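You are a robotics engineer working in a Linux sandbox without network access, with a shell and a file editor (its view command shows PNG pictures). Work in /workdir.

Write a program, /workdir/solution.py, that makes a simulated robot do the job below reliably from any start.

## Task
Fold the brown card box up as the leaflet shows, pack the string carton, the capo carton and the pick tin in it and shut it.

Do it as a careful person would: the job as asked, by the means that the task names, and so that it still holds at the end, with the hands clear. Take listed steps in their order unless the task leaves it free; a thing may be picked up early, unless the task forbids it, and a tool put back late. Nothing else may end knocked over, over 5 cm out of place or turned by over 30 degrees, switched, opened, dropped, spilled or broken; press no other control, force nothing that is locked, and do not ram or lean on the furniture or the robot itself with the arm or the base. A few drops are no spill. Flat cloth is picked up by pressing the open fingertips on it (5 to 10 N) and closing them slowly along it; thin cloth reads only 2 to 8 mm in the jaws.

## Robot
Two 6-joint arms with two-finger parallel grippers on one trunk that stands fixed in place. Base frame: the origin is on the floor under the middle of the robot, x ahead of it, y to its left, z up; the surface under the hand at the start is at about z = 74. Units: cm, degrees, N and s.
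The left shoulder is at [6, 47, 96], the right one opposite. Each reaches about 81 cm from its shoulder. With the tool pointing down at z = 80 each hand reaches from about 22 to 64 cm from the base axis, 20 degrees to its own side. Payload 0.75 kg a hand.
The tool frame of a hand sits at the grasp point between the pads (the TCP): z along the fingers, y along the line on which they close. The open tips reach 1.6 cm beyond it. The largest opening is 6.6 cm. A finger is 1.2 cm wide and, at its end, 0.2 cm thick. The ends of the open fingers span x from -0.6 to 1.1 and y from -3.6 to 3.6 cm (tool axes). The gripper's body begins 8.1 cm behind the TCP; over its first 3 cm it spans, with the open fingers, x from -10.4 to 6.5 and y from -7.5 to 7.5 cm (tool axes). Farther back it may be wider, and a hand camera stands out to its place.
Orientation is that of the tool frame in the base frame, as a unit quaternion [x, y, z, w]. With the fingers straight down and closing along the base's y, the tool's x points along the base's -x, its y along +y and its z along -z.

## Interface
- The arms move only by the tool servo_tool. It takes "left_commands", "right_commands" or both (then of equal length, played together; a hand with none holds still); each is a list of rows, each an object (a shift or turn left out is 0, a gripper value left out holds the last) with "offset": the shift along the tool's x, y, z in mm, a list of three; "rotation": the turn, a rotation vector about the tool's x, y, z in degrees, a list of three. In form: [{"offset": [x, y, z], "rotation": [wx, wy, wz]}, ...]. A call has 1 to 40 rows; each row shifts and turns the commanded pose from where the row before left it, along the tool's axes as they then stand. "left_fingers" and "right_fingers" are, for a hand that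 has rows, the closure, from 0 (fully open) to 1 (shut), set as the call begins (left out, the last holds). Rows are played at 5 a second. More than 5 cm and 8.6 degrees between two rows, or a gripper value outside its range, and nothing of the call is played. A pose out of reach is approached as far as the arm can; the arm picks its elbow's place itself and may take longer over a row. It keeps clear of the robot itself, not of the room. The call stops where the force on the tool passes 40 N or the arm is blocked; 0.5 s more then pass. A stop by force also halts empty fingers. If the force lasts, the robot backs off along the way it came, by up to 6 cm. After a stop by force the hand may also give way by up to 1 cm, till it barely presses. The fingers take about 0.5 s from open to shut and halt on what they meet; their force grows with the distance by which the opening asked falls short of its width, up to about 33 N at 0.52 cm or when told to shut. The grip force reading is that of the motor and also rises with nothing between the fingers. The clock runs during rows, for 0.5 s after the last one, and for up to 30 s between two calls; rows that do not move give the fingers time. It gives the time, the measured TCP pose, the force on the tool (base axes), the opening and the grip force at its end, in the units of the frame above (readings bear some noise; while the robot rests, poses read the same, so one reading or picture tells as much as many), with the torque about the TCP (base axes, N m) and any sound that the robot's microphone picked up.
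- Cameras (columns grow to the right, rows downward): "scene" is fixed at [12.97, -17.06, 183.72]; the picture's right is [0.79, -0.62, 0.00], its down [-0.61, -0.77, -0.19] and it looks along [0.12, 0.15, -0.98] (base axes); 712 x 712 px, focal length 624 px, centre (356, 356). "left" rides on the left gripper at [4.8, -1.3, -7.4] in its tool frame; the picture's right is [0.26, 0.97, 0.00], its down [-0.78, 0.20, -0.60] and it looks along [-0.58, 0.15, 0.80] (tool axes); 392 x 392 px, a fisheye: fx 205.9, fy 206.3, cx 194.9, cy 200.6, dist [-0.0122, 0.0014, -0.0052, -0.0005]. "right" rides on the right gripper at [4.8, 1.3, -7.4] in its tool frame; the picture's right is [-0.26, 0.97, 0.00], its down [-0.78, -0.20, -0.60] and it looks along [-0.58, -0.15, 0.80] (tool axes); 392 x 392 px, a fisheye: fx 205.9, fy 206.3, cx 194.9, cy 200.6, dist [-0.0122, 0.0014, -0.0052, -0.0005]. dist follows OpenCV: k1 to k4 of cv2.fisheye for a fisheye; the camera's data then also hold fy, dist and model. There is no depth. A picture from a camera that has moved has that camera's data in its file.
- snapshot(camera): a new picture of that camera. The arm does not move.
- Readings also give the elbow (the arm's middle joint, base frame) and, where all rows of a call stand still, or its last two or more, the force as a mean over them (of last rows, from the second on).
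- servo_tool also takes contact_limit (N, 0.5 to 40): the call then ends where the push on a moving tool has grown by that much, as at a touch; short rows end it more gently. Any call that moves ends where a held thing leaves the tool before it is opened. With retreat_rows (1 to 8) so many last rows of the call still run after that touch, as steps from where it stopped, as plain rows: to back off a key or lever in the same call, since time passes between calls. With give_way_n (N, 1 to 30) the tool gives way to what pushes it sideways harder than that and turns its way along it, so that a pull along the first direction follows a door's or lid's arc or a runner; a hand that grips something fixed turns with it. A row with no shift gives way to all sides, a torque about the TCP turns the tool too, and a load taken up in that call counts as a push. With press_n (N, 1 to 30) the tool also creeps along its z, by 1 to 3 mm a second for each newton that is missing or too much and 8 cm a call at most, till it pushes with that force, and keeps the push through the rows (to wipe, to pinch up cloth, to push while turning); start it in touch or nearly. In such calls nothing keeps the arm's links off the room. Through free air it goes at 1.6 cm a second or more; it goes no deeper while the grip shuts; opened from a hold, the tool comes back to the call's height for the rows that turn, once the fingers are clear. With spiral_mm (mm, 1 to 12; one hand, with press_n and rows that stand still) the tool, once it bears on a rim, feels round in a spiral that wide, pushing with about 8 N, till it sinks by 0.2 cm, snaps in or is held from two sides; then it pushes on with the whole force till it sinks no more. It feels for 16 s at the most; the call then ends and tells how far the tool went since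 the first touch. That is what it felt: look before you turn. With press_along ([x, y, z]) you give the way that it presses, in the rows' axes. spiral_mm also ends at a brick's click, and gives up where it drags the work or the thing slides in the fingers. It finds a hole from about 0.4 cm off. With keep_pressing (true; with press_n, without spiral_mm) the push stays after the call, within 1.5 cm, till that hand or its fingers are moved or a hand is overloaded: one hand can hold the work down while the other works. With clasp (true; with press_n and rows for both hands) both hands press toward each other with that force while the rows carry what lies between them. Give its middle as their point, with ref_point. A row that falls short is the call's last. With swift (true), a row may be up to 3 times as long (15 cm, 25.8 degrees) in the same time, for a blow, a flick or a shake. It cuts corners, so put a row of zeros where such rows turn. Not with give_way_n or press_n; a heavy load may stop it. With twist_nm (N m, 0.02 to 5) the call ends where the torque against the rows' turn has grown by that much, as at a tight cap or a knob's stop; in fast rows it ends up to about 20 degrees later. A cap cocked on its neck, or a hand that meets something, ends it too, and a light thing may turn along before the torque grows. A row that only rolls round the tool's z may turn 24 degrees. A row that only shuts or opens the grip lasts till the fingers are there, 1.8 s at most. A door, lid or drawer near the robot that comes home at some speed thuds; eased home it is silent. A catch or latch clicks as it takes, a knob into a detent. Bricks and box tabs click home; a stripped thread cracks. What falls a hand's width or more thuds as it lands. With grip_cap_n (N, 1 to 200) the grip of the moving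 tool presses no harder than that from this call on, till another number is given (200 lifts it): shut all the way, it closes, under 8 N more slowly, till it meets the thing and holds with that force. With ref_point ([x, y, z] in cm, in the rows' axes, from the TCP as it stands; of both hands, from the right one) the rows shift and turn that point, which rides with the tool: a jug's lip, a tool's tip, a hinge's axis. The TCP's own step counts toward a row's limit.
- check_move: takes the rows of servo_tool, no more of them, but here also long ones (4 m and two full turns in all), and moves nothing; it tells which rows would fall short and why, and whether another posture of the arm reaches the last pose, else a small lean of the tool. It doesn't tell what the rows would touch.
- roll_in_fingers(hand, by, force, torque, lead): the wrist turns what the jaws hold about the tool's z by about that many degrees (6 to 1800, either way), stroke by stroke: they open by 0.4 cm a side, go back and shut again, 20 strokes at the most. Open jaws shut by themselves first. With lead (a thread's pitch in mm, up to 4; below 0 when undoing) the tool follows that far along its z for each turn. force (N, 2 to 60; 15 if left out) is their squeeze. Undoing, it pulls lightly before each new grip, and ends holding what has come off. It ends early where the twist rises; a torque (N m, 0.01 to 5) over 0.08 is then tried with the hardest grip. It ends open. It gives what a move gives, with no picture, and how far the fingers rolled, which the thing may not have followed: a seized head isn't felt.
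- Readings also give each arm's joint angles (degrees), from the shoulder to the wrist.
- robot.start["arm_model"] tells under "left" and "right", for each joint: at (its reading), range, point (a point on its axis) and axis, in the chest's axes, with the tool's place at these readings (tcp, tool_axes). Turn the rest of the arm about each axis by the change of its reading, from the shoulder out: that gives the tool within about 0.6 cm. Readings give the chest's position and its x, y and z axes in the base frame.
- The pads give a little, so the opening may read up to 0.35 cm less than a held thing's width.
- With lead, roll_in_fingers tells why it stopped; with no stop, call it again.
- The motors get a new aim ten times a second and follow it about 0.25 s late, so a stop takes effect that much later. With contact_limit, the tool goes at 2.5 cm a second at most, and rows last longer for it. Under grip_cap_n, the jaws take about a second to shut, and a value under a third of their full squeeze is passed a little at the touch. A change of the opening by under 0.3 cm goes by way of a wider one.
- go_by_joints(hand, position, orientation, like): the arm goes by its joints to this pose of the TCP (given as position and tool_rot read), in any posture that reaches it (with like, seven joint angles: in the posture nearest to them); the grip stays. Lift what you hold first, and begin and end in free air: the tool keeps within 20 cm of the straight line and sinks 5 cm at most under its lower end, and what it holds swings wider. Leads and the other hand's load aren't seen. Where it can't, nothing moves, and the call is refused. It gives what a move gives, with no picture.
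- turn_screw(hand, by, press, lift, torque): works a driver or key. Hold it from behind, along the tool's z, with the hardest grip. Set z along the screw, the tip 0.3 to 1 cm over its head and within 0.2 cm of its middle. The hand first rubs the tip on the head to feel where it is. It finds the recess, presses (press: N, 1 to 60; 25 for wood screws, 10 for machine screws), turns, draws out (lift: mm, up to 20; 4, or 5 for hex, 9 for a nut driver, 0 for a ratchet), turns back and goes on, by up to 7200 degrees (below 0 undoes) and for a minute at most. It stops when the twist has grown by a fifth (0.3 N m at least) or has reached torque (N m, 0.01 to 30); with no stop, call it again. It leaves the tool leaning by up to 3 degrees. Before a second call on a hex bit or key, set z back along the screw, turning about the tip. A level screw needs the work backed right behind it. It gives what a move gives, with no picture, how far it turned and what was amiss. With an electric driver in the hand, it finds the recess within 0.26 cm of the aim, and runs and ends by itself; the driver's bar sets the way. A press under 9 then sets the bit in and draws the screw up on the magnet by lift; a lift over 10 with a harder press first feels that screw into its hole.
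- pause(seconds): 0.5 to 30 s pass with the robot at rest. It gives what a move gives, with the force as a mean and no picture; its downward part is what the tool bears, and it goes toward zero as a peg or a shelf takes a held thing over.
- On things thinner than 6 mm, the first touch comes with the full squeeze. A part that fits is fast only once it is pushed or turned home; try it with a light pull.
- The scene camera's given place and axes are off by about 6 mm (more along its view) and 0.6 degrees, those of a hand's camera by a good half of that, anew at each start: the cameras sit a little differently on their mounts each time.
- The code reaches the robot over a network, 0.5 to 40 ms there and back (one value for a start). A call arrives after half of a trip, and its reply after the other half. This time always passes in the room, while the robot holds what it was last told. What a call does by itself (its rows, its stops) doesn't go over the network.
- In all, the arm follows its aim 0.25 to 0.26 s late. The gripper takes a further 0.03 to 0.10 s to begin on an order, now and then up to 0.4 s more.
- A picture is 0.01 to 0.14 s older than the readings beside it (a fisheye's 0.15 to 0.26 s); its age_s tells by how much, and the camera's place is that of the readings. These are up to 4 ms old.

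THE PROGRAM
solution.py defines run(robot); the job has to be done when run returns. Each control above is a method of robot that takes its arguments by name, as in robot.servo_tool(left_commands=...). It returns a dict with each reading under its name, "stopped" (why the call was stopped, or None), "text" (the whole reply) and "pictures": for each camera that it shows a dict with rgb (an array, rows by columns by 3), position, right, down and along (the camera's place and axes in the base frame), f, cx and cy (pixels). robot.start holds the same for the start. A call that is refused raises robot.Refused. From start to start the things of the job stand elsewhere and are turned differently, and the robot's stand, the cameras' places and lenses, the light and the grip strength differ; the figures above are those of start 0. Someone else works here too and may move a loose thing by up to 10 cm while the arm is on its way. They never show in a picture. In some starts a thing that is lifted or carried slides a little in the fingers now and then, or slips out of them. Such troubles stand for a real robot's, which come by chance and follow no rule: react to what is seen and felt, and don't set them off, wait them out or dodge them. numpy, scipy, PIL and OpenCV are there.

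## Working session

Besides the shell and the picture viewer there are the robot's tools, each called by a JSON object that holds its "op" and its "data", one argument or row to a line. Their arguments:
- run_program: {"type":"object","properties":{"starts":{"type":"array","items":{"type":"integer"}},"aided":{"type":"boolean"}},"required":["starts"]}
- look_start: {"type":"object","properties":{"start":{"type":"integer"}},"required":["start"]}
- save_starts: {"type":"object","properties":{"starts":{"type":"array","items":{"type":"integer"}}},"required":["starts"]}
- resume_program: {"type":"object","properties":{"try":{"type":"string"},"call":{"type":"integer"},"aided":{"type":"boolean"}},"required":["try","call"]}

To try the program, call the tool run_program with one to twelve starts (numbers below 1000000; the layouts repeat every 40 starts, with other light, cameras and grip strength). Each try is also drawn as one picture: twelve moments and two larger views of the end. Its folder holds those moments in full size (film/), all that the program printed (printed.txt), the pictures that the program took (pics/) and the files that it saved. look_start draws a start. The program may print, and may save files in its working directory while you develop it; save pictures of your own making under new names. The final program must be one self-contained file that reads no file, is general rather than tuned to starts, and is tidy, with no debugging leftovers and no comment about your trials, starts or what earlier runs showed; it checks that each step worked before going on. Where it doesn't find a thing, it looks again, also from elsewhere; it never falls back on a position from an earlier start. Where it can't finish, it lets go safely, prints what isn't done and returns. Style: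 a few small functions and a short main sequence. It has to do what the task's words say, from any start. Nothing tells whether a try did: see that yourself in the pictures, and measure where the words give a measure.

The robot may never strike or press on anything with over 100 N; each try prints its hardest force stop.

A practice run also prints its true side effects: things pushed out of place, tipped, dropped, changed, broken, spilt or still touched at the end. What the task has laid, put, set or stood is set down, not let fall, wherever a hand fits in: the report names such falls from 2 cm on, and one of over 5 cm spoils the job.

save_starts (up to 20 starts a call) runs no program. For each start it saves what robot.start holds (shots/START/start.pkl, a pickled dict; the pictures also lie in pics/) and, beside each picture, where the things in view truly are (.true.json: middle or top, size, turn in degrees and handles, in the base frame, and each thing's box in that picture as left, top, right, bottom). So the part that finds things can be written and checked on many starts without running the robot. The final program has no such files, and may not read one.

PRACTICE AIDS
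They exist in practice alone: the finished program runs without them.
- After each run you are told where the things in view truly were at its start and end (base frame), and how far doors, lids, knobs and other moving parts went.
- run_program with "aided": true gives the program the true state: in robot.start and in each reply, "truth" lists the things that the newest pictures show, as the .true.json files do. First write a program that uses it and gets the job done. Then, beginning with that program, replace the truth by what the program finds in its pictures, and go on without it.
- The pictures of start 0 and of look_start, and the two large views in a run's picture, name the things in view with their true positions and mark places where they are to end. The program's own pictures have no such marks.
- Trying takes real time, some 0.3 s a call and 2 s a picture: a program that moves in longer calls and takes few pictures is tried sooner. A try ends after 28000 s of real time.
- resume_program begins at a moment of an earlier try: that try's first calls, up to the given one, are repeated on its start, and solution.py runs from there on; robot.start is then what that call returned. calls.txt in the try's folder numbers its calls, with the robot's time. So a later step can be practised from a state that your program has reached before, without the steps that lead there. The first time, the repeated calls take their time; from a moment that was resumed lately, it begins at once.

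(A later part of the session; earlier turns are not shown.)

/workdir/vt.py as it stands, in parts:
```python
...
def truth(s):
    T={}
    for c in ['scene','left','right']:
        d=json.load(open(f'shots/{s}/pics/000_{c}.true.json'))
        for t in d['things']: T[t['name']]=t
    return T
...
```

View /workdir/v/a.png

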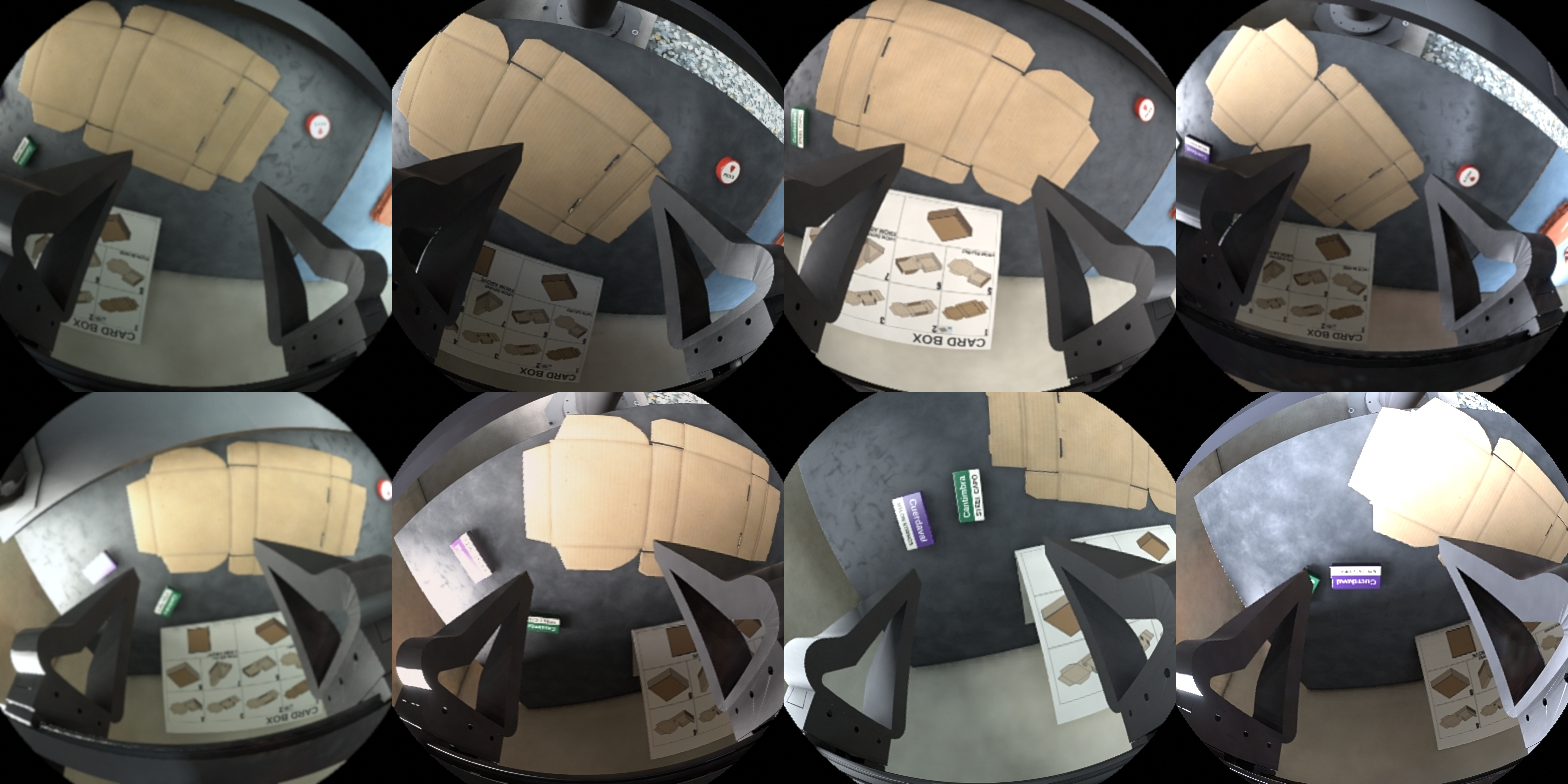

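```bash
cd /workdir && ls
```

```text
L
acts.py
build.py
cal21.pkl
dev.py
e10.py
e11.py
e12.py
e9.py
kin.py
model.py
old
pics
rig.py
runs
sheet.py
shots
solution.py
start0
t4.py
t5.py
v
vt.py
```

```bash
cd /workdir && cat kin.py model.py rig.py
```

```text
import numpy as np
from scipy.spatial.transform import Rotation as Rot

SIGN = {"left": 1.0, "right": -1.0}


def rx(a):
    c, s = np.cos(np.radians(a)), np.sin(np.radians(a))
    return np.array([[1, 0, 0], [0, c, -s], [0, s, c]])


def ry(a):
    c, s = np.cos(np.radians(a)), np.sin(np.radians(a))
    return np.array([[c, 0, s], [0, 1, 0], [-s, 0, c]])


def rz(a):
    c, s = np.cos(np.radians(a)), np.sin(np.radians(a))
    return np.array([[c, -s, 0], [s, c, 0], [0, 0, 1]])


def frame(R=np.eye(3), p=(0, 0, 0)):
    T = np.eye(4)
    T[:3, :3], T[:3, 3] = R, p
    return T


def unit(v):
    v = np.asarray(v, float)
    return v / np.linalg.norm(v)


def rotvec(R):
    return Rot.from_matrix(R).as_rotvec(degrees=True)


def turn(v):
    return Rot.from_rotvec(v, degrees=True).as_matrix()


def forward(side, q):
    s = SIGN[side]
    base = rz(-s * q[0])
    R = base @ ry(q[1] + q[2]) @ rz(-s * q[3]) @ ry(q[4]) @ rz(-s * q[5])
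    wrist = base @ (ry(q[1]) @ [6, 0, 30] + ry(q[1] + q[2]) @ [0, 0, 30])
    return frame(R, np.array([6, 47 * s, 96]) + wrist + 20 * R[:, 2])


def inverse(side, T):
    s = SIGN[side]
    w = T[:3, 3] - 20 * T[:3, 2] - [6, 47 * s, 96]
    az = np.degrees(np.arctan2(w[1], w[0]))
    d, upper = np.linalg.norm(w), np.hypot(6, 30)
    a = np.degrees(np.arccos(np.clip((upper ** 2 + d * d - 900) / (2 * upper * d), -1, 1)))
    b = np.degrees(np.arccos(np.clip((900 + d * d - upper ** 2) / (60 * d), -1, 1)))
    lean = np.degrees(np.arctan2(np.hypot(w[0], w[1]), w[2]))
    q2 = lean - a - np.degrees(np.arctan2(6, 30))
    M = (rz(az) @ ry(lean + b)).T @ T[:3, :3]
    return np.array([-s * az, q2, lean + b - q2, -s * np.degrees(np.arctan2(M[1, 2], M[0, 2])),
                     np.degrees(np.arccos(np.clip(M[2, 2], -1, 1))), -s * np.degrees(np.arctan2(M[2, 1], -M[2, 0]))])


def jacobian(side, q):
    T = forward(side, q)
    J = np.zeros((6, 6))
    for j in range(6):
        U = forward(side, q + 0.01 * np.eye(6)[j])
        J[:3, j] = (U[:3, 3] - T[:3, 3]) / 0.01
        J[3:, j] = rotvec(U[:3, :3] @ T[:3, :3].T) / 0.01
    return J


def read_pose(r, side):
    return frame(Rot.from_quat(r[side + "_tool_rot"]).as_matrix(), r[side + "_position"])


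def read_joints(r, side):
    return np.delete(r[side + "_joint angles"], 2)


def tool(z, x):
    z = unit(z)
    y = unit(np.cross(z, x))
    return np.column_stack([np.cross(y, z), y, z])


def lean_and_yaw(side, T):
    """The tool's attitude as a tilt from upright and a turn about the vertical, within the wrist's range."""
    axis = np.cross([0, 0, -1], T[:3, 2])
    tilt = axis / (np.linalg.norm(axis) + 1e-12) * np.degrees(np.arccos(np.clip(-T[2, 2], -1, 1)))
    x = turn(-tilt) @ T[:3, 0]
    return np.array([*tilt[:2], SIGN[side] * ((SIGN[side] * np.degrees(np.arctan2(x[1], x[0])) + 35) % 360 - 35)])


def between(side, A, B, u):
    a = (1 - u) * lean_and_yaw(side, A) + u * lean_and_yaw(side, B)
    return frame(turn([*a[:2], 0]) @ rz(a[2]) @ rx(180), (1 - u) * A[:3, 3] + u * B[:3, 3])


def gap(A, B):
    return np.linalg.norm(A[:3, 3] - B[:3, 3]), np.linalg.norm(rotvec(A[:3, :3].T @ B[:3, :3]))


def row(A, B):
    return {"offset": list(10 * A[:3, :3].T @ (B[:3, 3] - A[:3, 3])), "rotation": list(rotvec(A[:3, :3].T @ B[:3, :3]))}
import cv2

CARD = 0.28


def mirrored(points):
    return [(x, y) for x, y in points] + [(-x, y) for x, y in points[::-1]]


def blank_panels():
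    """name: (parent, point on the hinge, hinge axis, outline), in the flat blank's frame."""
    P = {"base": (None, (0, 0), (1, 0), mirrored([(9.65, -8.65), (9.65, 8.65)])),
         "front": ("base", (0, -8.65), (-1, 0), mirrored([(9.78, -13.97), (9.78, -8.65)])),
         "top": ("front", (0, -13.97), (-1, 0), mirrored([(9.38, -14.62), (9.38, -13.97)])),
         "inner": ("top", (0, -14.62), (-1, 0), mirrored([(9.1, -19.87), (9.38, -14.62)])),
         "back": ("base", (0, 8.65), (1, 0), mirrored([(9.78, 8.65), (9.78, 13.96)])),
         "lid": ("back", (0, 13.96), (1, 0), mirrored([(9.2, 13.96), (9.2, 30.26)])),
         "flap": ("lid", (0, 30.26), (1, 0), mirrored([(8.8, 30.26), (7.6, 34.75)]))}
    for s, tag in ((1, "+"), (-1, "-")):
        P["side" + tag] = ("base", (9.65 * s, 0), (0, -s), [(9.65 * s, -8.31), (15 * s, -8.31), (15 * s, 8.31), (9.65 * s, 8.31)])
        for e, end in ((-1, "fear"), (1, "bear")):
            ear = [(10.02, 8.31), (14.82, 8.31), (14.82, 12.35), (13.85, 14.3), (10.02, 14.3)]
            P[end + tag] = ("side" + tag, (0, 8.31 * e), (e, 0), [(x * s, y * e) for x, y in ear])
        wing = [(9.2, 14.6), (10.8, 15.3), (12.05, 16.55), (13.05, 18.1), (13.78, 19.7), (13.78, 27.8), (9.2, 29.65)]
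        P["wing" + tag] = ("lid", (9.2 * s, 0), (0, -s), [(x * s, y) for x, y in wing])
    return P


PANELS = blank_panels()


def apply(T, p):
    return np.asarray(p, float) @ T[:3, :3].T + T[:3, 3]


def panel_frames(angles):
    F = {}
    for name, (parent, point, axis, _) in PANELS.items():
        R, c = turn(angles.get(name, 0.0) * np.array([*axis, 0.0])), np.array([*point, 0.0])
        F[name] = (F[parent] if parent else np.eye(4)) @ frame(R, c - R @ c)
    return F


def camera_pose(cam):
    R = np.column_stack([cam["right"], cam["down"], cam["along"]])
    return frame(Rot.from_matrix(R).as_matrix(), cam["position"])


def pixels(cam, p):
    x, y, z = np.moveaxis(p, -1, 0)
    if cam.get("model") == "fisheye":
        r = np.hypot(x, y) + 1e-9
        t, k = np.minimum(np.arctan2(r, z), 1.4), cam["dist"]
        g = t * (1 + k[0] * t ** 2 + k[1] * t ** 4 + k[2] * t ** 6 + k[3] * t ** 8) / r
        return np.stack([cam["cx"] + cam["f"] * g * x, cam["cy"] + cam["fy"] * g * y], -1)
    z = np.maximum(z, 1.0)
    return np.stack([cam["cx"] + cam["f"] * x / z, cam["cy"] + cam["f"] * y / z], -1)


def sample(image, uv):
    uv = np.asarray(uv, np.float32)
    return cv2.remap(image, uv[..., 0], uv[..., 1], cv2.INTER_LINEAR)


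TABLE = 74.0
TIP = np.array([0.5, 0.0, 1.6])
JAW = 3.3
UP = np.array([0.0, 0.0, 1.0])
SAG = np.array([0, 0.13, 0.27, 0, 0, 0])
DRAG = np.array([0.22, 0.18, 0.3, 0.15, 0.17, 0.25])
DRAG_PER_LOAD = np.array([0, 0.075, 0.045, 0, 0, 0])
GIVE = np.array([0.75, 0.26, 0.22, 1.0, 0.42, 1.3])


def cs(a):
    return np.cos(np.radians(a)), np.sin(np.radians(a))


def shifted(T, v):
    return frame(T[:3, :3], T[:3, 3] + v)


def hand(B, point, facing, lean=(0, 0), finger=(0, 0)):
    """The pose that puts the fingertips' middle, or the tip that is `finger` off it, at a point of the frame B."""
    M = B[:3, :3] @ turn([-lean[1], lean[0], 0])
    R = tool(-M[:, 2], M @ [*facing, 0])
    return frame(R, apply(B, point) - M @ [*finger, 0] - R @ TIP)


def load(side, q):
    upper, fore = (ry(q[1]) @ [6, 0, 30])[0], 30 * np.sin(np.radians(q[1] + q[2]))
    outer = 6.4 * (rz(SIGN[side] * q[0]) @ forward(side, q)[:3, 2])[0] + 1.15 * fore
    return np.array([0, outer + 2 * upper, outer, 0, 0, 0]) / 10


class Arm:
    """Turns true poses and wanted pushes into rows, allowing for the joints' offsets, sag, friction and give."""

    def __init__(self, side, reading):
        self.side, self.offset, self.mount = side, np.zeros(6), np.eye(4)
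        self.read(reading)
        self.restart()

    def read(self, reading):
        self.joints = inverse(self.side, read_pose(reading, self.side))
        self.force = np.array(reading[self.side + "_wrist_force"])
        self.width = reading[self.side + "_gripper_width"]

    @property
    def pose(self):
        return forward(self.side, self.joints + self.offset)

    def restart(self):
        self.way, self.trim, self.push = np.zeros(6), np.zeros(6), np.zeros(3)
        self.command = forward(self.side, self.joints - SAG * load(self.side, self.joints))
        self.stay()

    def stay(self):
        self.aim, self.goal = self.pose, self.joints

    def step(self, aim, push):
        q = inverse(self.side, aim) - self.offset
        self.way = np.clip(self.way + (q - self.goal) / 0.1, -1, 1)
        weight, J = load(self.side, q), jacobian(self.side, q)
        torque = 0.573 * J[:3].T @ push + J[3:].T @ np.cross(aim[:3, :3] @ TIP, push) / 100
        lead = (DRAG + DRAG_PER_LOAD * np.abs(weight)) * self.way - SAG * weight + GIVE * torque + self.trim
        before, self.command = self.command, forward(self.side, q + lead)
        self.aim, self.goal, self.push = aim, q, push
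        return row(before, self.command)


class Rig:
    def __init__(self, robot):
        self.robot, self.reading = robot, robot.start
        self.arms = {side: Arm(side, robot.start) for side in SIGN}

    def take(self, reading):
        self.reading = reading
        for arm in self.arms.values():
            arm.read(reading)

    def play(self, rows, **options):
        for i in range(0, len(next(iter(rows.values()))), 40):
            self.take(self.robot.servo_tool(**{arm.side + "_commands": r[i:i + 40] for arm, r in rows.items()}, **options))
            if self.reading["stopped"] or "out of reach" in self.reading["text"]:
                for arm in rows:
                    arm.restart()
                return False
        return True

    def move(self, paths, pace=3.0, wait=0, grip=None, **options):
        """paths: for each arm a list of poses or (pose, push) pairs, played in step. pace: cm a row."""
        paths = {arm: [w if isinstance(w, tuple) else (w, np.zeros(3)) for w in path] for arm, path in paths.items()}
        rows = {arm: [] for arm in paths}
        for i in range(max(map(len, paths.values()))):
            legs = {arm: (arm.aim, arm.push, *path[min(i, len(path) - 1)]) for arm, path in paths.items()}
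            n = max(int(1 + max(gap(A, B)[0] / pace, np.linalg.norm(G - F) / 4,
                                np.linalg.norm(lean_and_yaw(arm.side, A) - lean_and_yaw(arm.side, B)) / min(6.5, 5 * pace)))
                    for arm, (A, F, B, G) in legs.items())
            for arm, (A, F, B, G) in legs.items():
                rows[arm] += [arm.step(between(arm.side, A, B, j / n), F + (G - F) * j / n) for j in range(1, n + 1)]
        for arm in rows:
            rows[arm] += [{}] * wait
        options.update({arm.side + "_fingers": closure for arm, closure in (grip or {}).items()})
        return self.play(rows, **options)

    def swing(self, arm, aim):
        """Go by the joints; the robot's commanded pose is then known exactly."""
        q = inverse(arm.side, aim) - arm.offset
        command = forward(arm.side, q - SAG * load(arm.side, q))
        self.take(self.robot.go_by_joints(hand=arm.side, position=list(command[:3, 3]),
                                          orientation=list(Rot.from_matrix(command[:3, :3]).as_quat())))
        arm.restart()
        arm.command, arm.aim, arm.goal = command, aim, q

    def settle(self, arm, within=0.12):
        for _ in range(3):
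            far, turned = gap(arm.pose, arm.aim)
            if far < within and turned < 5 * within:
                break
            arm.trim += np.clip(0.8 * (arm.goal - arm.joints), -1, 1)
            arm.goal = arm.joints
            self.play({arm: [arm.step(arm.aim, arm.push), {}]})
```

```bash
cd /workdir && cat dev.py acts.py build.py e11.py L vt.py sheet.py
```

```text
import pickle
np.set_printoptions(precision=2,suppress=True,linewidth=200)
def log(*a):
    with open('log.txt','a') as f: print(*a,file=f)
OFF={'left':np.array([0.5,-0.86,1.07,-0.57,-1.91,-0.53]),'right':np.array([0.65,0.19,-0.08,-1.05,-1.04,3.29])}
SHORT={'right side':'side+','left side':'side-','right front ear':'fear+','left front ear':'fear-','right back ear':'bear+','left back ear':'bear-','front wall':'front','wall top':'top','inner wall':'inner','back wall':'back','lid':'lid','lid flap':'flap','right lid wing':'wing+','left lid wing':'wing-'}
class Dev(Rig):
    def __init__(s,robot,state=None):
        Rig.__init__(s,robot);s.n=0;s.ang={};s.things={};s.last={};s.note(robot.start)
        for k,a in s.arms.items():
            if state: a.__dict__.update(state[k])
            else: a.offset=OFF[k];a.restart()
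        if state: s.n=state['n'];s.ang={**state['ang'],**s.ang}
        s.L,s.R=s.arms['left'],s.arms['right']
    def take(s,r):
        Rig.take(s,r);s.n+=1;s.note(r)
        for l in r['text'].split('\n'):
            if any(w in l for w in ('stopped','reach','sound','hear','click','clear','left the')): log('  !',s.n,l[:170])
        for k,a in s.arms.items():
            q=read_joints(r,k)
            if (abs(q[4])<14 or abs(q[3])>125) and s.last.get(k)!=round(q[4]): log('  ! wrist',k,q);s.last[k]=round(q[4])
    def note(s,r):
        for t in r.get('truth',[]):
            n=t['name'][15:];s.things[t['name']]=t
            if n in SHORT: s.ang[SHORT[n]]=t['now']
            if t['name']=='brown card box': s.B=frame(rz(t['yaw']),[*t['centre'][:2],74.14]);s.box=(t['centre'],t['yaw'],t['tilt'])
        try:
            d=np.array(s.things['brown card box front wall']['pivot'])-s.things['brown card box back wall']['pivot'];y=np.degrees(np.arctan2(d[1],d[0]))+90
            if abs((y-s.box[1]+180)%360-180)<0.9: s.B[:3,:3]=rz(y)
        except KeyError: pass
    def show(s,tag,*arms):
        o=f'{s.n} {tag}: '
        for a in arms:
            T=np.linalg.inv(s.B)@a.pose
            tips=[apply(T,TIP+[0,e*a.width/2,0]) for e in ((1,-1) if a.width>1 else (0,))]
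            o+=f"{a.side[0]} {' '.join(map(str,tips))} e{s.B[:3,:3].T@(a.pose[:3,3]-a.aim[:3,3])} F{(s.B[:3,:3].T@a.force).round().astype(int)} "
        d={k:round(v) for k,v in s.ang.items() if abs(v-s.last.get(k,0))>1};s.last.update({k:s.ang[k] for k in d})
        b=(*s.box[0][:2],s.box[1],s.box[2] or '');log(o.replace('  ',' ').replace('[ ','['),*(b if b!=s.last.get('b') else ()),d or '');s.last['b']=b
    def snap(s,c='scene'):
        r=s.robot.snapshot(camera=c);s.n+=1;s.note(r);return r['pictures'][c]
    def mark(s,name):
        pickle.dump({'n':s.n,'ang':s.ang,**{k:a.__dict__ for k,a in s.arms.items()}},open(name+'.pkl','wb'));log('MARK',name,s.n,{k:round(v) for k,v in s.ang.items() if abs(v)>1})

def travel(g,goals,height=8,grip=None):
    def over(T):
        low=min(apply(T,TIP+[0,e*JAW,0])[2] for e in (1,-1))
        return shifted(T,max(0,TABLE+height-low)*UP)
    g.move({a:[over(a.aim),over(T),T] for a,T in goals.items()},grip=grip)
def press(g,goals,force):
    g.move({a:[(T,-3*UP)] for a,T in goals.items()},pace=0.4,wait=1)
    for a in goals: a.stay()
    g.move({a:[(a.aim,-force*UP)] for a in goals})
def rise(g,*arms,by=2):
    for a in arms: a.stay()
    g.move({a:[shifted(a.aim,by*UP)] for a in arms},pace=1)
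def slide(g,C):
    B=g.B
    spots={g.L:((0,-4,.14),(0,-10)),g.R:((0,24,.14),(0,10))}
    T=lambda B,a:hand(B,spots[a][0],(1,0),spots[a][1])
    travel(g,{a:shifted(T(B,a),UP) for a in spots},grip={a:1 for a in spots})
    press(g,{a:T(B,a) for a in spots},9);g.show('press',*spots)
    goal={a:C@np.linalg.inv(B)@a.aim for a in spots}
    for i in range(10):
        d={a:(goal[a]-a.pose)[:3,3]*[1,1,0] for a in spots};far=max(map(np.linalg.norm,d.values()))
        if far<0.5: break
        u=min(1,3/far)
        for a in spots: a.stay()
        g.move({a:[(frame(between(a.side,a.aim,goal[a],u)[:3,:3],a.aim[:3,3]+u*d[a]),-9*UP+4*d[a]/max(1,np.linalg.norm(d[a])))] for a in spots},pace=0.7);g.show('slid',*spots)
    for a in spots: a.stay()
    g.move({a:[(a.aim,-5*UP)] for a in spots})
    rise(g,*spots)
def hold(g,arm,spot,lean,force=10):
    T=hand(g.B,(*spot,0.2),(1,0),lean)
    travel(g,{arm:shifted(T,UP)},grip={arm:1})
    press(g,{arm:T},force);g.show('hold',arm)
def prise(g,arm,edge,out,facing,lean=2.5,roll=40):
    B=g.B;out=np.array(out,float);anchor=np.array(edge)-6.2*out
    T=hand(B,(*anchor,0.14),facing,lean*out,-JAW*out)
    travel(g,{arm:shifted(T,0.8*UP)},grip={arm:0});g.settle(arm)
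    press(g,{arm:T},16);g.show('press',arm)
    g.move({arm:[(arm.aim,arm.push)]},grip={arm:1},grip_cap_n=12,wait=4);g.show(f'shut w{arm.width}',arm)
    arm.stay();half=arm.width/2
    foot=apply(np.linalg.inv(B)@arm.pose,TIP)-[*(half*out),0];foot[2]+=half*np.sin(np.radians(lean))
    for a in (0,5,12,25,roll):
        g.move({arm:[(hand(B,foot,facing,-a*out,-half*out),-16*UP)]});g.show(f'roll {a} w{arm.width}',arm)
        if arm.width<4: break
    g.move({arm:[hand(B,foot+[0,0,1.5],facing,-a*out,-half*out)]},pace=1,grip={arm:0},grip_cap_n=200)
    g.move({arm:[hand(B,foot+[*(1.2*out),1.0],facing,(0,0),-JAW*out)]},pace=1.5);g.show('back',arm)
def fold(g,arm,hinge,out,facing,lean,L,a0,a1,wait,bite=0.5):
    B=g.B;out=np.array(out,float);r=L-1.2
    def at(a,bite=0):
        c,s=cs(a)
        u,h=(L*c+0.14*s-bite,max(0.5,L*s-1.1)) if a<=90 else (r*c+0.14*s,r*s-0.14*c)
        return hand(B,(*(hinge+u*out),h),facing,lean,JAW*out)
    g.move({arm:[at(a0,-1),at(a0,bite)]},pace=0.5);g.show('bite',arm)
    for aa in ((a0+10,a0+20),(50,60,75,90),(105,120,135,a1)):
        g.move({arm:[at(a,bite*(90-a)/(90-a0)) for a in aa]},pace=0.7);g.show(f'fold {aa[-1]}',arm)
    g.move({arm:[arm.aim]},wait=int(wait*5));g.show('held',arm)
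    g.move({arm:[at(a) for a in (135,120,105,90)]+[shifted(at(90,-1.5),3*UP)]},pace=1.5);g.show('let go',arm)
def ear(g,arm,s,e,a1,wait,facing,lean):
    B=g.B
    def at(a,h=3.5,r=4.3,off=0.85):
        c,sn=cs(a)
        return hand(B,(s*(9.65-r*sn+off*c),e*(8.31+r*c+off*sn),h),facing,lean)
    travel(g,{arm:at(-20)},grip={arm:1})
    for aa in ((0,20,40),(60,75,90),(105,120,135,a1)):
        g.move({arm:[at(a) for a in aa]},pace=1);g.show(f'ear {aa[-1]}',arm)
    g.move({arm:[arm.aim]},wait=int(wait*5));g.show('held',arm)
    g.move({arm:[at(a) for a in (135,120,105,90,70)]+[at(65,7)]},pace=1.5);g.show('let go',arm)
import sys,glob,pickle
# build.py exp.py [run mark]
s=''.join(open(f).read() for f in ('kin.py','model.py','rig.py','dev.py','acts.py',sys.argv[1]))
st='None'
if len(sys.argv)>2:
    d=glob.glob(f'runs/{sys.argv[2]}*')[0];b=open(f'{d}/{sys.argv[3]}.pkl','rb').read();st=f'pickle.loads({b!r})';print(d,'call',pickle.loads(b)['n'])
open('solution.py','w').write(s+f'\nSTATE={st}\n')
def joints_to(g,arm,T):
    q=inverse(arm.side,T)-arm.offset;C=forward(arm.side,q)
    g.take(g.robot.go_by_joints(hand=arm.side,position=list(C[:3,3]),orientation=list(Rot.from_matrix(C[:3,:3]).as_quat())))
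    log('by joints',arm.side,'t',g.reading['t'],'dq',arm.joints-q,'sag',SAG*load(arm.side,q),'dp',(forward(arm.side,arm.joints)-C)[:3,3])
    return C
def run(robot):
    g=Dev(robot,STATE);L,R=g.L,g.R
    for a,p in ((L,(36,25,92)),(R,(36,-10,92)),(L,(45,15,92)),(R,(30,-20,92))):
        C=joints_to(g,a,frame(rz(180)@rx(180),p));a.restart()
        for d in ([3,3,3],[-3,-3,-3]):
            g.move({a:[shifted(a.aim,d)]});log('  err',a.joints-a.goal,(a.pose-a.aim)[:3,3])
    slide(g,frame(rz(180),[37,16,74.14]));g.show('after',L)
    g.mark('placed')
    for s in (-1,1):
        for lean in (2.5,3.3):
            prise(g,L,(15*s,-3),(s,0),(0,-1),lean)
            if g.ang['side'+'-+'[s>0]]>8: break
        else: continue
        hold(g,R,(-3*s,5),(0,30))
        fold(g,L,np.array([9.65*s,-3]),(s,0),(0,-1),(0,-15),5.35,18,152,6)
        g.snap()
        travel(g,{R:hand(g.B,(0,16,8),(1,0),(0,20))})
    g.mark('sides')
#!/bin/bash
cat $(ls -d runs/* | tail -1)/log.txt | cut -c1-220
import json,pickle,numpy as np,cv2
def truth(s):
    T={}
    for c in ['scene','left','right']:
        d=json.load(open(f'shots/{s}/pics/000_{c}.true.json'))
        for t in d['things']: T[t['name']]=t
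    return T
def start(s): return pickle.load(open(f'shots/{s}/start.pkl','rb'))
def project(cam,P):
    d=np.asarray(P,float)-np.asarray(cam['position'])
    x=d@np.asarray(cam['right']);y=d@np.asarray(cam['down']);z=d@np.asarray(cam['along'])
    if cam.get('model')=='fisheye':
        r=np.hypot(x,y)+1e-9;th=np.arctan2(r,z);k=cam['dist']
        td=th*(1+k[0]*th**2+k[1]*th**4+k[2]*th**6+k[3]*th**8)
        return np.stack([cam['cx']+cam['f']*td*x/r,cam['cy']+cam['fy']*td*y/r],-1)
    return np.stack([cam['cx']+cam['f']*x/z,cam['cy']+cam['f']*y/z],-1)
def ortho(cam,c,yaw,w,h,res,z=74.3):
    a=np.radians(yaw);u,v=np.meshgrid(np.arange(-w/2,w/2,res),np.arange(-h/2,h/2,res))
    # picture right = box +y ; picture down = box +x
    X=c[0]+v*np.cos(a)-u*np.sin(a);Y=c[1]+v*np.sin(a)+u*np.cos(a)
    p=project(cam,np.stack([X,Y,np.full_like(X,z)],-1)).astype(np.float32)
    return cv2.remap(cam['rgb'],p[...,0],p[...,1],cv2.INTER_CUBIC)
import sys,glob,cv2,numpy as np,os
# usage: sheet.py [run] pattern cols crop(x0,y0,x1,y1 or -) scale
run,pat,cols,crop,sc=sys.argv[1:6]
if run=='-': run=sorted(glob.glob('runs/*'))[-1]
else: run=glob.glob(f'runs/{run}*')[0]
fs=[f for f in sorted(glob.glob(f'{run}/{pat}.png')) if '/000_' not in f]
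if len(sys.argv)>6: fs=eval('fs'+sys.argv[6])
ims=[]
for f in fs:
    im=cv2.imread(f)
    if crop!='-' and im.shape[0]>400: x0,y0,x1,y1=map(int,crop.split(','));im=im[y0:y1,x0:x1]
    im=cv2.resize(im,None,fx=float(sc),fy=float(sc),interpolation=cv2.INTER_AREA if float(sc)<1 else cv2.INTER_CUBIC)
    if ims and im.shape!=ims[0].shape:
        k=min(ims[0].shape[0]/im.shape[0],ims[0].shape[1]/im.shape[1]);t=cv2.resize(im,None,fx=k,fy=k)[:ims[0].shape[0],:ims[0].shape[1]];im=np.zeros_like(ims[0]);im[:t.shape[0],:t.shape[1]]=t
    cv2.putText(im,os.path.basename(f)[:-4],(4,16),0,0.55,(0,255,255),2);ims.append(im)
c=int(cols)
while len(ims)%c: ims.append(np.zeros_like(ims[0]))
cv2.imwrite('v/a.png',np.vstack([np.hstack(ims[i:i+c]) for i in range(0,len(ims),c)]))
```

```bash
cd /workdir && cat t4.py t5.py e12.py; ls runs old; python3 -c "
from vt import *
T=truth(32)
for k,v in T.items(): print(k,{a:b for a,b in v.items() if a!='name'})
"
```

```text
exec(open('kin.py').read());exec(open('model.py').read())
from vt import truth,start,pickle
from scipy.optimize import least_squares
np.set_printoptions(precision=2,suppress=True,linewidth=200)
# outline samples of the flat blank
pts=[];nrm=[]
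polys={n:np.array(v[3],np.float32) for n,v in PANELS.items()}
for n,poly in polys.items():
    c=poly.mean(0)
    for a,b in zip(poly,np.roll(poly,-1,0)):
        l=np.linalg.norm(b-a);d=(b-a)/l;m=np.array([d[1],-d[0]]);m*=np.sign(m@(a-c))
        k=int(l/0.5)
        for u in (np.arange(k)+.5)/max(k,1):
            p=a+u*(b-a);o=p+0.6*m
            if all(cv2.pointPolygonTest(q,(float(o[0]),float(o[1])),False)<0 for q in polys.values()): pts.append(p);nrm.append(m)
pts=np.array(pts);nrm=np.array(nrm)
def fit(cam,X,show=None):
    rgb=cam['rgb'].astype(np.float32)
    f=(rgb[...,0]-rgb[...,2])
    f=cv2.GaussianBlur(f,(0,0),0.7)
    for W in (30,20,12,6,4,3):
        eye=np.linalg.inv(X)[:3,3]
        P=np.c_[pts,np.where(np.sum((eye[:2]-pts)*nrm,1)>0,-CARD/2,CARD/2)];N=np.c_[nrm,0*nrm[:,0]];Tg=np.c_[-nrm[:,1],nrm[:,0],0*nrm[:,0]]
        u=pixels(cam,apply(X,P));t=pixels(cam,apply(X,P+.05*Tg))-u;t/=np.linalg.norm(t,axis=1)[:,None]
        n=np.c_[t[:,1],-t[:,0]];n*=np.sign(np.sum(n*(pixels(cam,apply(X,P+.05*N))-u),1))[:,None]
        s=np.arange(-W,W+.1,.25)
        pr=sample(f,u[:,None]+n[:,None]*s[None,:,None]);g=pr[:,:-8]-pr[:,8:];s=s[4:-4]
        k=g.argmax(1);ok=(g.max(1)>15)&(np.hypot(*(u-196).T)<205 if cam.get('model') else True)&(u>3).all(1)&(u<rgb.shape[0]-4).all(1)
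        m=u+n*s[k][:,None]
        def res(v): return np.sum((pixels(cam,apply(frame(turn(v[:3]),v[3:])@X,P[ok]))-m[ok])*n[ok],1)
        r=least_squares(lambda v:np.r_[res(v),v[:3]/10,v[3:]/1],np.zeros(6),loss='cauchy',f_scale=W/6)
        X=frame(turn(r.x[:3]),r.x[3:])@X
    e=r.fun[:-6]
    if show is not None:
        im=cv2.resize(cam['rgb'],None,fx=2,fy=2)
        for p in pixels(cam,apply(X,P)): cv2.circle(im,(int(2*p[0]+.5),int(2*p[1]+.5)),1,(255,0,0),-1)
        show.append(im)
    return X,(np.abs(e)<1).sum(),np.median(np.abs(e)),(ok,e)
if __name__=='__main__':
  L=pickle.load(open('runs/004_start21/log.pkl','rb'))
  T=truth(21);d=np.array(T['brown card box lid flap']['centre'])-T['brown card box inner wall']['centre']
  B=frame(rz(np.degrees(np.arctan2(d[1],d[0]))-90),[40.1,16.6,74.14])
  show=[];out=[]
  for e in L[4:]:
    for side,cam in e['pics'].items():
        C=camera_pose(cam);X,n,m,_=fit(cam,np.linalg.inv(C)@B,show)
        Tr=read_pose(e['r'],side);Tt=B@np.linalg.inv(X)@np.linalg.inv(C)@Tr
        q=read_joints(e['r'],side)
        print(side[0],n,round(m,2),'dp',Tt[:3,3]-Tr[:3,3],'dR',rotvec(Tt[:3,:3]@Tr[:3,:3].T),'tool',rotvec(Tr[:3,:3].T@Tt[:3,:3]),'q',q.round(0))
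        out.append((side,Tr,Tt,q,n))
  pickle.dump(out,open('cal21.pkl','wb'))
  cv2.imwrite('v/a.png',np.vstack([np.hstack(show[i:i+2]) for i in (0,15)])[...,::-1])
exec(open('kin.py').read())
import pickle
from scipy.optimize import least_squares
np.set_printoptions(precision=2,suppress=True,linewidth=200)
D=pickle.load(open('cal21.pkl','rb'))
L=pickle.load(open('runs/004_start21/log.pkl','rb'))
def grav(side,q):
    # gravity torque per joint from point masses (kg cm)
    def com(q):
        s=SIGN[side];b=rz(-s*q[0]);T=forward(side,q)
        el=b@ry(q[1])@[6,0,30];w=el+b@ry(q[1]+q[2])@[0,0,30]
        return 0.8*el[2]*.7+0.7*(el[2]+w[2])/2+0.8*(w+T[:3,:3]@[-1,0,7])[2]
    return np.array([-(com(q+.01*e)-com(q))/np.radians(.01) for e in np.eye(6)])/10
for side in SIGN:
  d=[x for x in D if x[0]==side and x[4]>100]
  for mode in ('off','off+cam','off+cam+flex','off+cam+flex+play','tcp'):
    def res(v,raw=False):
        r=[]
        for _,Tr,Tt,q,n in d:
            q=inverse(side,Tr);g=grav(side,q);dq=v[:6].copy()
            if 'flex' in mode: dq+=v[12:18]*g
            if 'play' in mode: dq+=v[18:24]*np.tanh(g/0.05)
            T=forward(side,q+dq)
            if 'cam' in mode: T=T@frame(turn(v[6:9]),v[9:12])
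            if mode=='tcp': T=Tr@frame(turn(v[6:9]),v[9:12]);T=frame(turn(v[:3])@T[:3,:3],T[:3,3]+v[3:6])
            r.append(np.r_[(T[:3,3]-Tt[:3,3])/.1,rotvec(T[:3,:3]@Tt[:3,:3].T)/.3])
        r=np.array(r)
        if raw: return r*[.1,.1,.1,.3,.3,.3]
        return np.r_[r.ravel(),v[:6]/3,v[6:9]/(.4 if mode!='tcp' else 5),v[9:12]/.35,v[12:]/2]
    r=least_squares(res,np.zeros(24),loss='soft_l1')
    print(side,mode,'rms',np.sqrt((res(r.x,True)**2).mean(0)),'\n   ',r.x[:6],r.x[6:12],r.x[12:18],r.x[18:])
print(grav('left',d[0][3]))
def drag(g,arm,spot,d,force,grip):
    T=hand(g.B,(*spot,.14),(1,0));d=np.array([*d,0.])
    travel(g,{arm:shifted(T,UP)},height=1,grip={arm:grip});press(g,{arm:T},force);g.show(f'== drag {force} {grip}',arm)
    T=arm.aim
    for u in (.5,1): g.move({arm:[(shifted(T,u*d),-force*UP+0.5*force*unit(d))]},pace=0.5);g.show('slid',arm)
    arm.stay();g.move({arm:[(arm.aim,-5*UP)]});rise(g,arm)
def pinch(g,arm,edge,out,facing,cap,lean,rolls,pace,name):
    log('==',cap,lean,pace)
    B=g.B;out=np.array(out,float);anchor=np.array(edge)-6.2*out
    T=hand(B,(*anchor,0.14),facing,lean*out,-JAW*out)
    travel(g,{arm:shifted(T,0.8*UP)},height=1.2,grip={arm:0});g.settle(arm)
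    press(g,{arm:T},16)
    g.move({arm:[(arm.aim,arm.push)]},grip={arm:1},grip_cap_n=cap,wait=5);g.show(f'shut w{arm.width} f{g.reading[arm.side+"_finger_force"]}',arm)
    g.snap(arm.side)
    arm.stay();half=arm.width/2
    foot=apply(np.linalg.inv(B)@arm.pose,TIP)-[*(half*out),0];foot[2]+=half*np.sin(np.radians(lean))
    for a in rolls:
        g.move({arm:[(hand(B,foot,facing,-a*out,-half*out),-22*UP)]},pace=pace);g.show(f'roll {a} w{arm.width} {g.ang[name]} M{np.array(g.reading[arm.side+"_moment"])@B[:3,1]:.2f}',arm)
        if arm.width<4.5: break
    g.move({arm:[hand(B,foot+[0,0,1.5],facing,-a*out,-half*out)]},pace=1,grip={arm:0},grip_cap_n=200)
    g.move({arm:[hand(B,foot+[*(1.2*out),1.2],facing,(0,0),-JAW*out)]},pace=1.5);log('rest',g.ang[name])
    return g.ang[name]>5
def run(robot):
    g=Dev(robot,STATE);L,R=g.L,g.R
    g.swing(L,frame(rz(180)@rx(180),(38,18,90)));g.swing(R,frame(rz(180)@rx(180),(32,-22,90)))
    drag(g,L,(0,2),(-4,0),8,1);drag(g,L,(0,2),(4,0),8,0);drag(g,L,(0,2),(-3,0),16,1)
    g.mark('placed')
    for v in ((12,2.5,(0,2,4,6,8,10,12,14,16,19,22,26,30,35,40),.3),(18,2.5,(0,4,8,12,16,22,30,40),.3)):
        if pinch(g,L,(-15,-3),(-1,0),(0,-1),*v,'side-'): break
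    g.mark('prised')
old:
dev.py
e2.py
e3.py
e4.py
e5.py
e6.py
e7.py
e8.py
kin.py
t1.py
t10.py
t2.py
t3.py
t4.py
t5.py
t6.py
t7.py
t8.py
t9.py

runs:
003_start32
004_start21
005_start21
006_start21
007_start21
008_start21
009_start21
010_start21
011_start21
012_start21
013_start21
014_start21
015_start21
016_start21
017_start21
018_start21
brown card box {'centre': [35.5, 6.3, 74.1], 'size': [19.3, 17.3, 0.3], 'yaw': 168.0, 'tilt': 0, 'foot_top_z': [74.0, 74.3], 'box': [248, 68, 346, 163]}
string carton {'centre': [36.6, -40.9, 74.8], 'size': [9.5, 5.0, 1.7], 'yaw': -72.0, 'tilt': 0, 'foot_top_z': [74.0, 75.7], 'box': [81, 156, 120, 192]}
brown card box inside {'top': [35.5, 6.1, 74.3], 'size': [16.6, 13.6], 'yaw': 168.0}
capo carton {'centre': [50.9, -27.3, 74.8], 'size': [8.5, 4.0, 1.7], 'yaw': -43.0, 'tilt': 0, 'foot_top_z': [74.0, 75.7], 'box': [155, 193, 182, 225]}
pick tin {'centre': [30.6, 34.7, 74.8], 'size': [5.2, 5.2, 1.7], 'yaw': -61.0, 'tilt': 0, 'foot_top_z': [74.0, 75.7], 'box': [371, 79, 398, 114]}
brown card box front wall {'centre': [37.8, 17.4, 74.1], 'moves': 'turns', 'axis': [0.98, -0.2, 0.0], 'pivot': [37.3, 14.7, 74.1], 'now': -0.0, 'shut_open': [90.0, 0.0], 'box': [307, 76, 364, 167]}
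brown card box right side {'centre': [23.5, 8.8, 74.1], 'moves': 'turns', 'axis': [0.2, 0.98, 0.0], 'pivot': [26.1, 8.2, 74.1], 'now': 0.0, 'shut_open': [90.0, 0.0], 'box': [253, 43, 341, 93]}
brown card box wall top {'centre': [38.4, 20.3, 74.1], 'moves': 'turns', 'axis': [0.98, -0.2, 0.0], 'pivot': [38.3, 19.9, 74.1], 'now': -0.0, 'shut_open': [90.0, 0.0], 'box': [324, 82, 365, 167]}
brown card box right front ear {'centre': [25.8, 19.8, 74.1], 'handles': [[26.6, 21.9, 74.1]], 'moves': 'turns', 'axis': [0.98, -0.2, 0.0], 'pivot': [25.1, 16.9, 74.1], 'now': -0.0, 'shut_open': [90.0, 0.0], 'box': [323, 59, 358, 93]}
brown card box back wall {'centre': [33.2, -4.8, 74.1], 'moves': 'turns', 'axis': [-0.98, 0.2, 0.0], 'pivot': [33.8, -2.2, 74.1], 'now': -0.0, 'shut_open': [90.0, 0.0], 'box': [226, 72, 266, 164]}
brown card box left side {'centre': [47.6, 3.8, 74.1], 'moves': 'turns', 'axis': [-0.2, -0.98, 0.0], 'pivot': [45.0, 4.3, 74.1], 'now': 0.0, 'shut_open': [90.0, 0.0], 'box': [254, 166, 264, 183]}
brown card box inner wall {'centre': [39.0, 23.2, 74.1], 'handles': [[39.4, 24.9, 74.1]], 'moves': 'turns', 'axis': [0.98, -0.2, 0.0], 'pivot': [38.5, 20.6, 74.1], 'now': -0.0, 'shut_open': [90.0, 0.0], 'box': [325, 82, 379, 169]}
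brown card box lid {'centre': [31.0, -15.4, 74.1], 'moves': 'turns', 'axis': [-0.98, 0.2, 0.0], 'pivot': [32.7, -7.4, 74.1], 'now': 0.0, 'shut_open': [90.0, 0.0], 'box': [140, 76, 235, 165]}
brown card box left front ear {'centre': [49.8, 14.8, 74.1], 'handles': [[49.3, 17.2, 74.1]], 'moves': 'turns', 'axis': [0.98, -0.2, 0.0], 'pivot': [49.3, 11.9, 74.1], 'now': -0.0, 'shut_open': [90.0, 0.0]}
brown card box right lid wing {'centre': [19.9, -13.5, 74.1], 'handles': [[18.1, -14.3, 74.1]], 'moves': 'turns', 'axis': [0.2, 0.98, 0.0], 'pivot': [22.0, -13.5, 74.1], 'now': 0.0, 'shut_open': [90.0, 0.0], 'box': [149, 56, 227, 82]}
brown card box right back ear {'centre': [21.2, -2.3, 74.1], 'handles': [[21.1, -4.6, 74.1]], 'moves': 'turns', 'axis': [-0.98, 0.2, 0.0], 'pivot': [21.7, 0.6, 74.1], 'now': 0.0, 'shut_open': [90.0, 0.0], 'box': [226, 47, 264, 76]}
```

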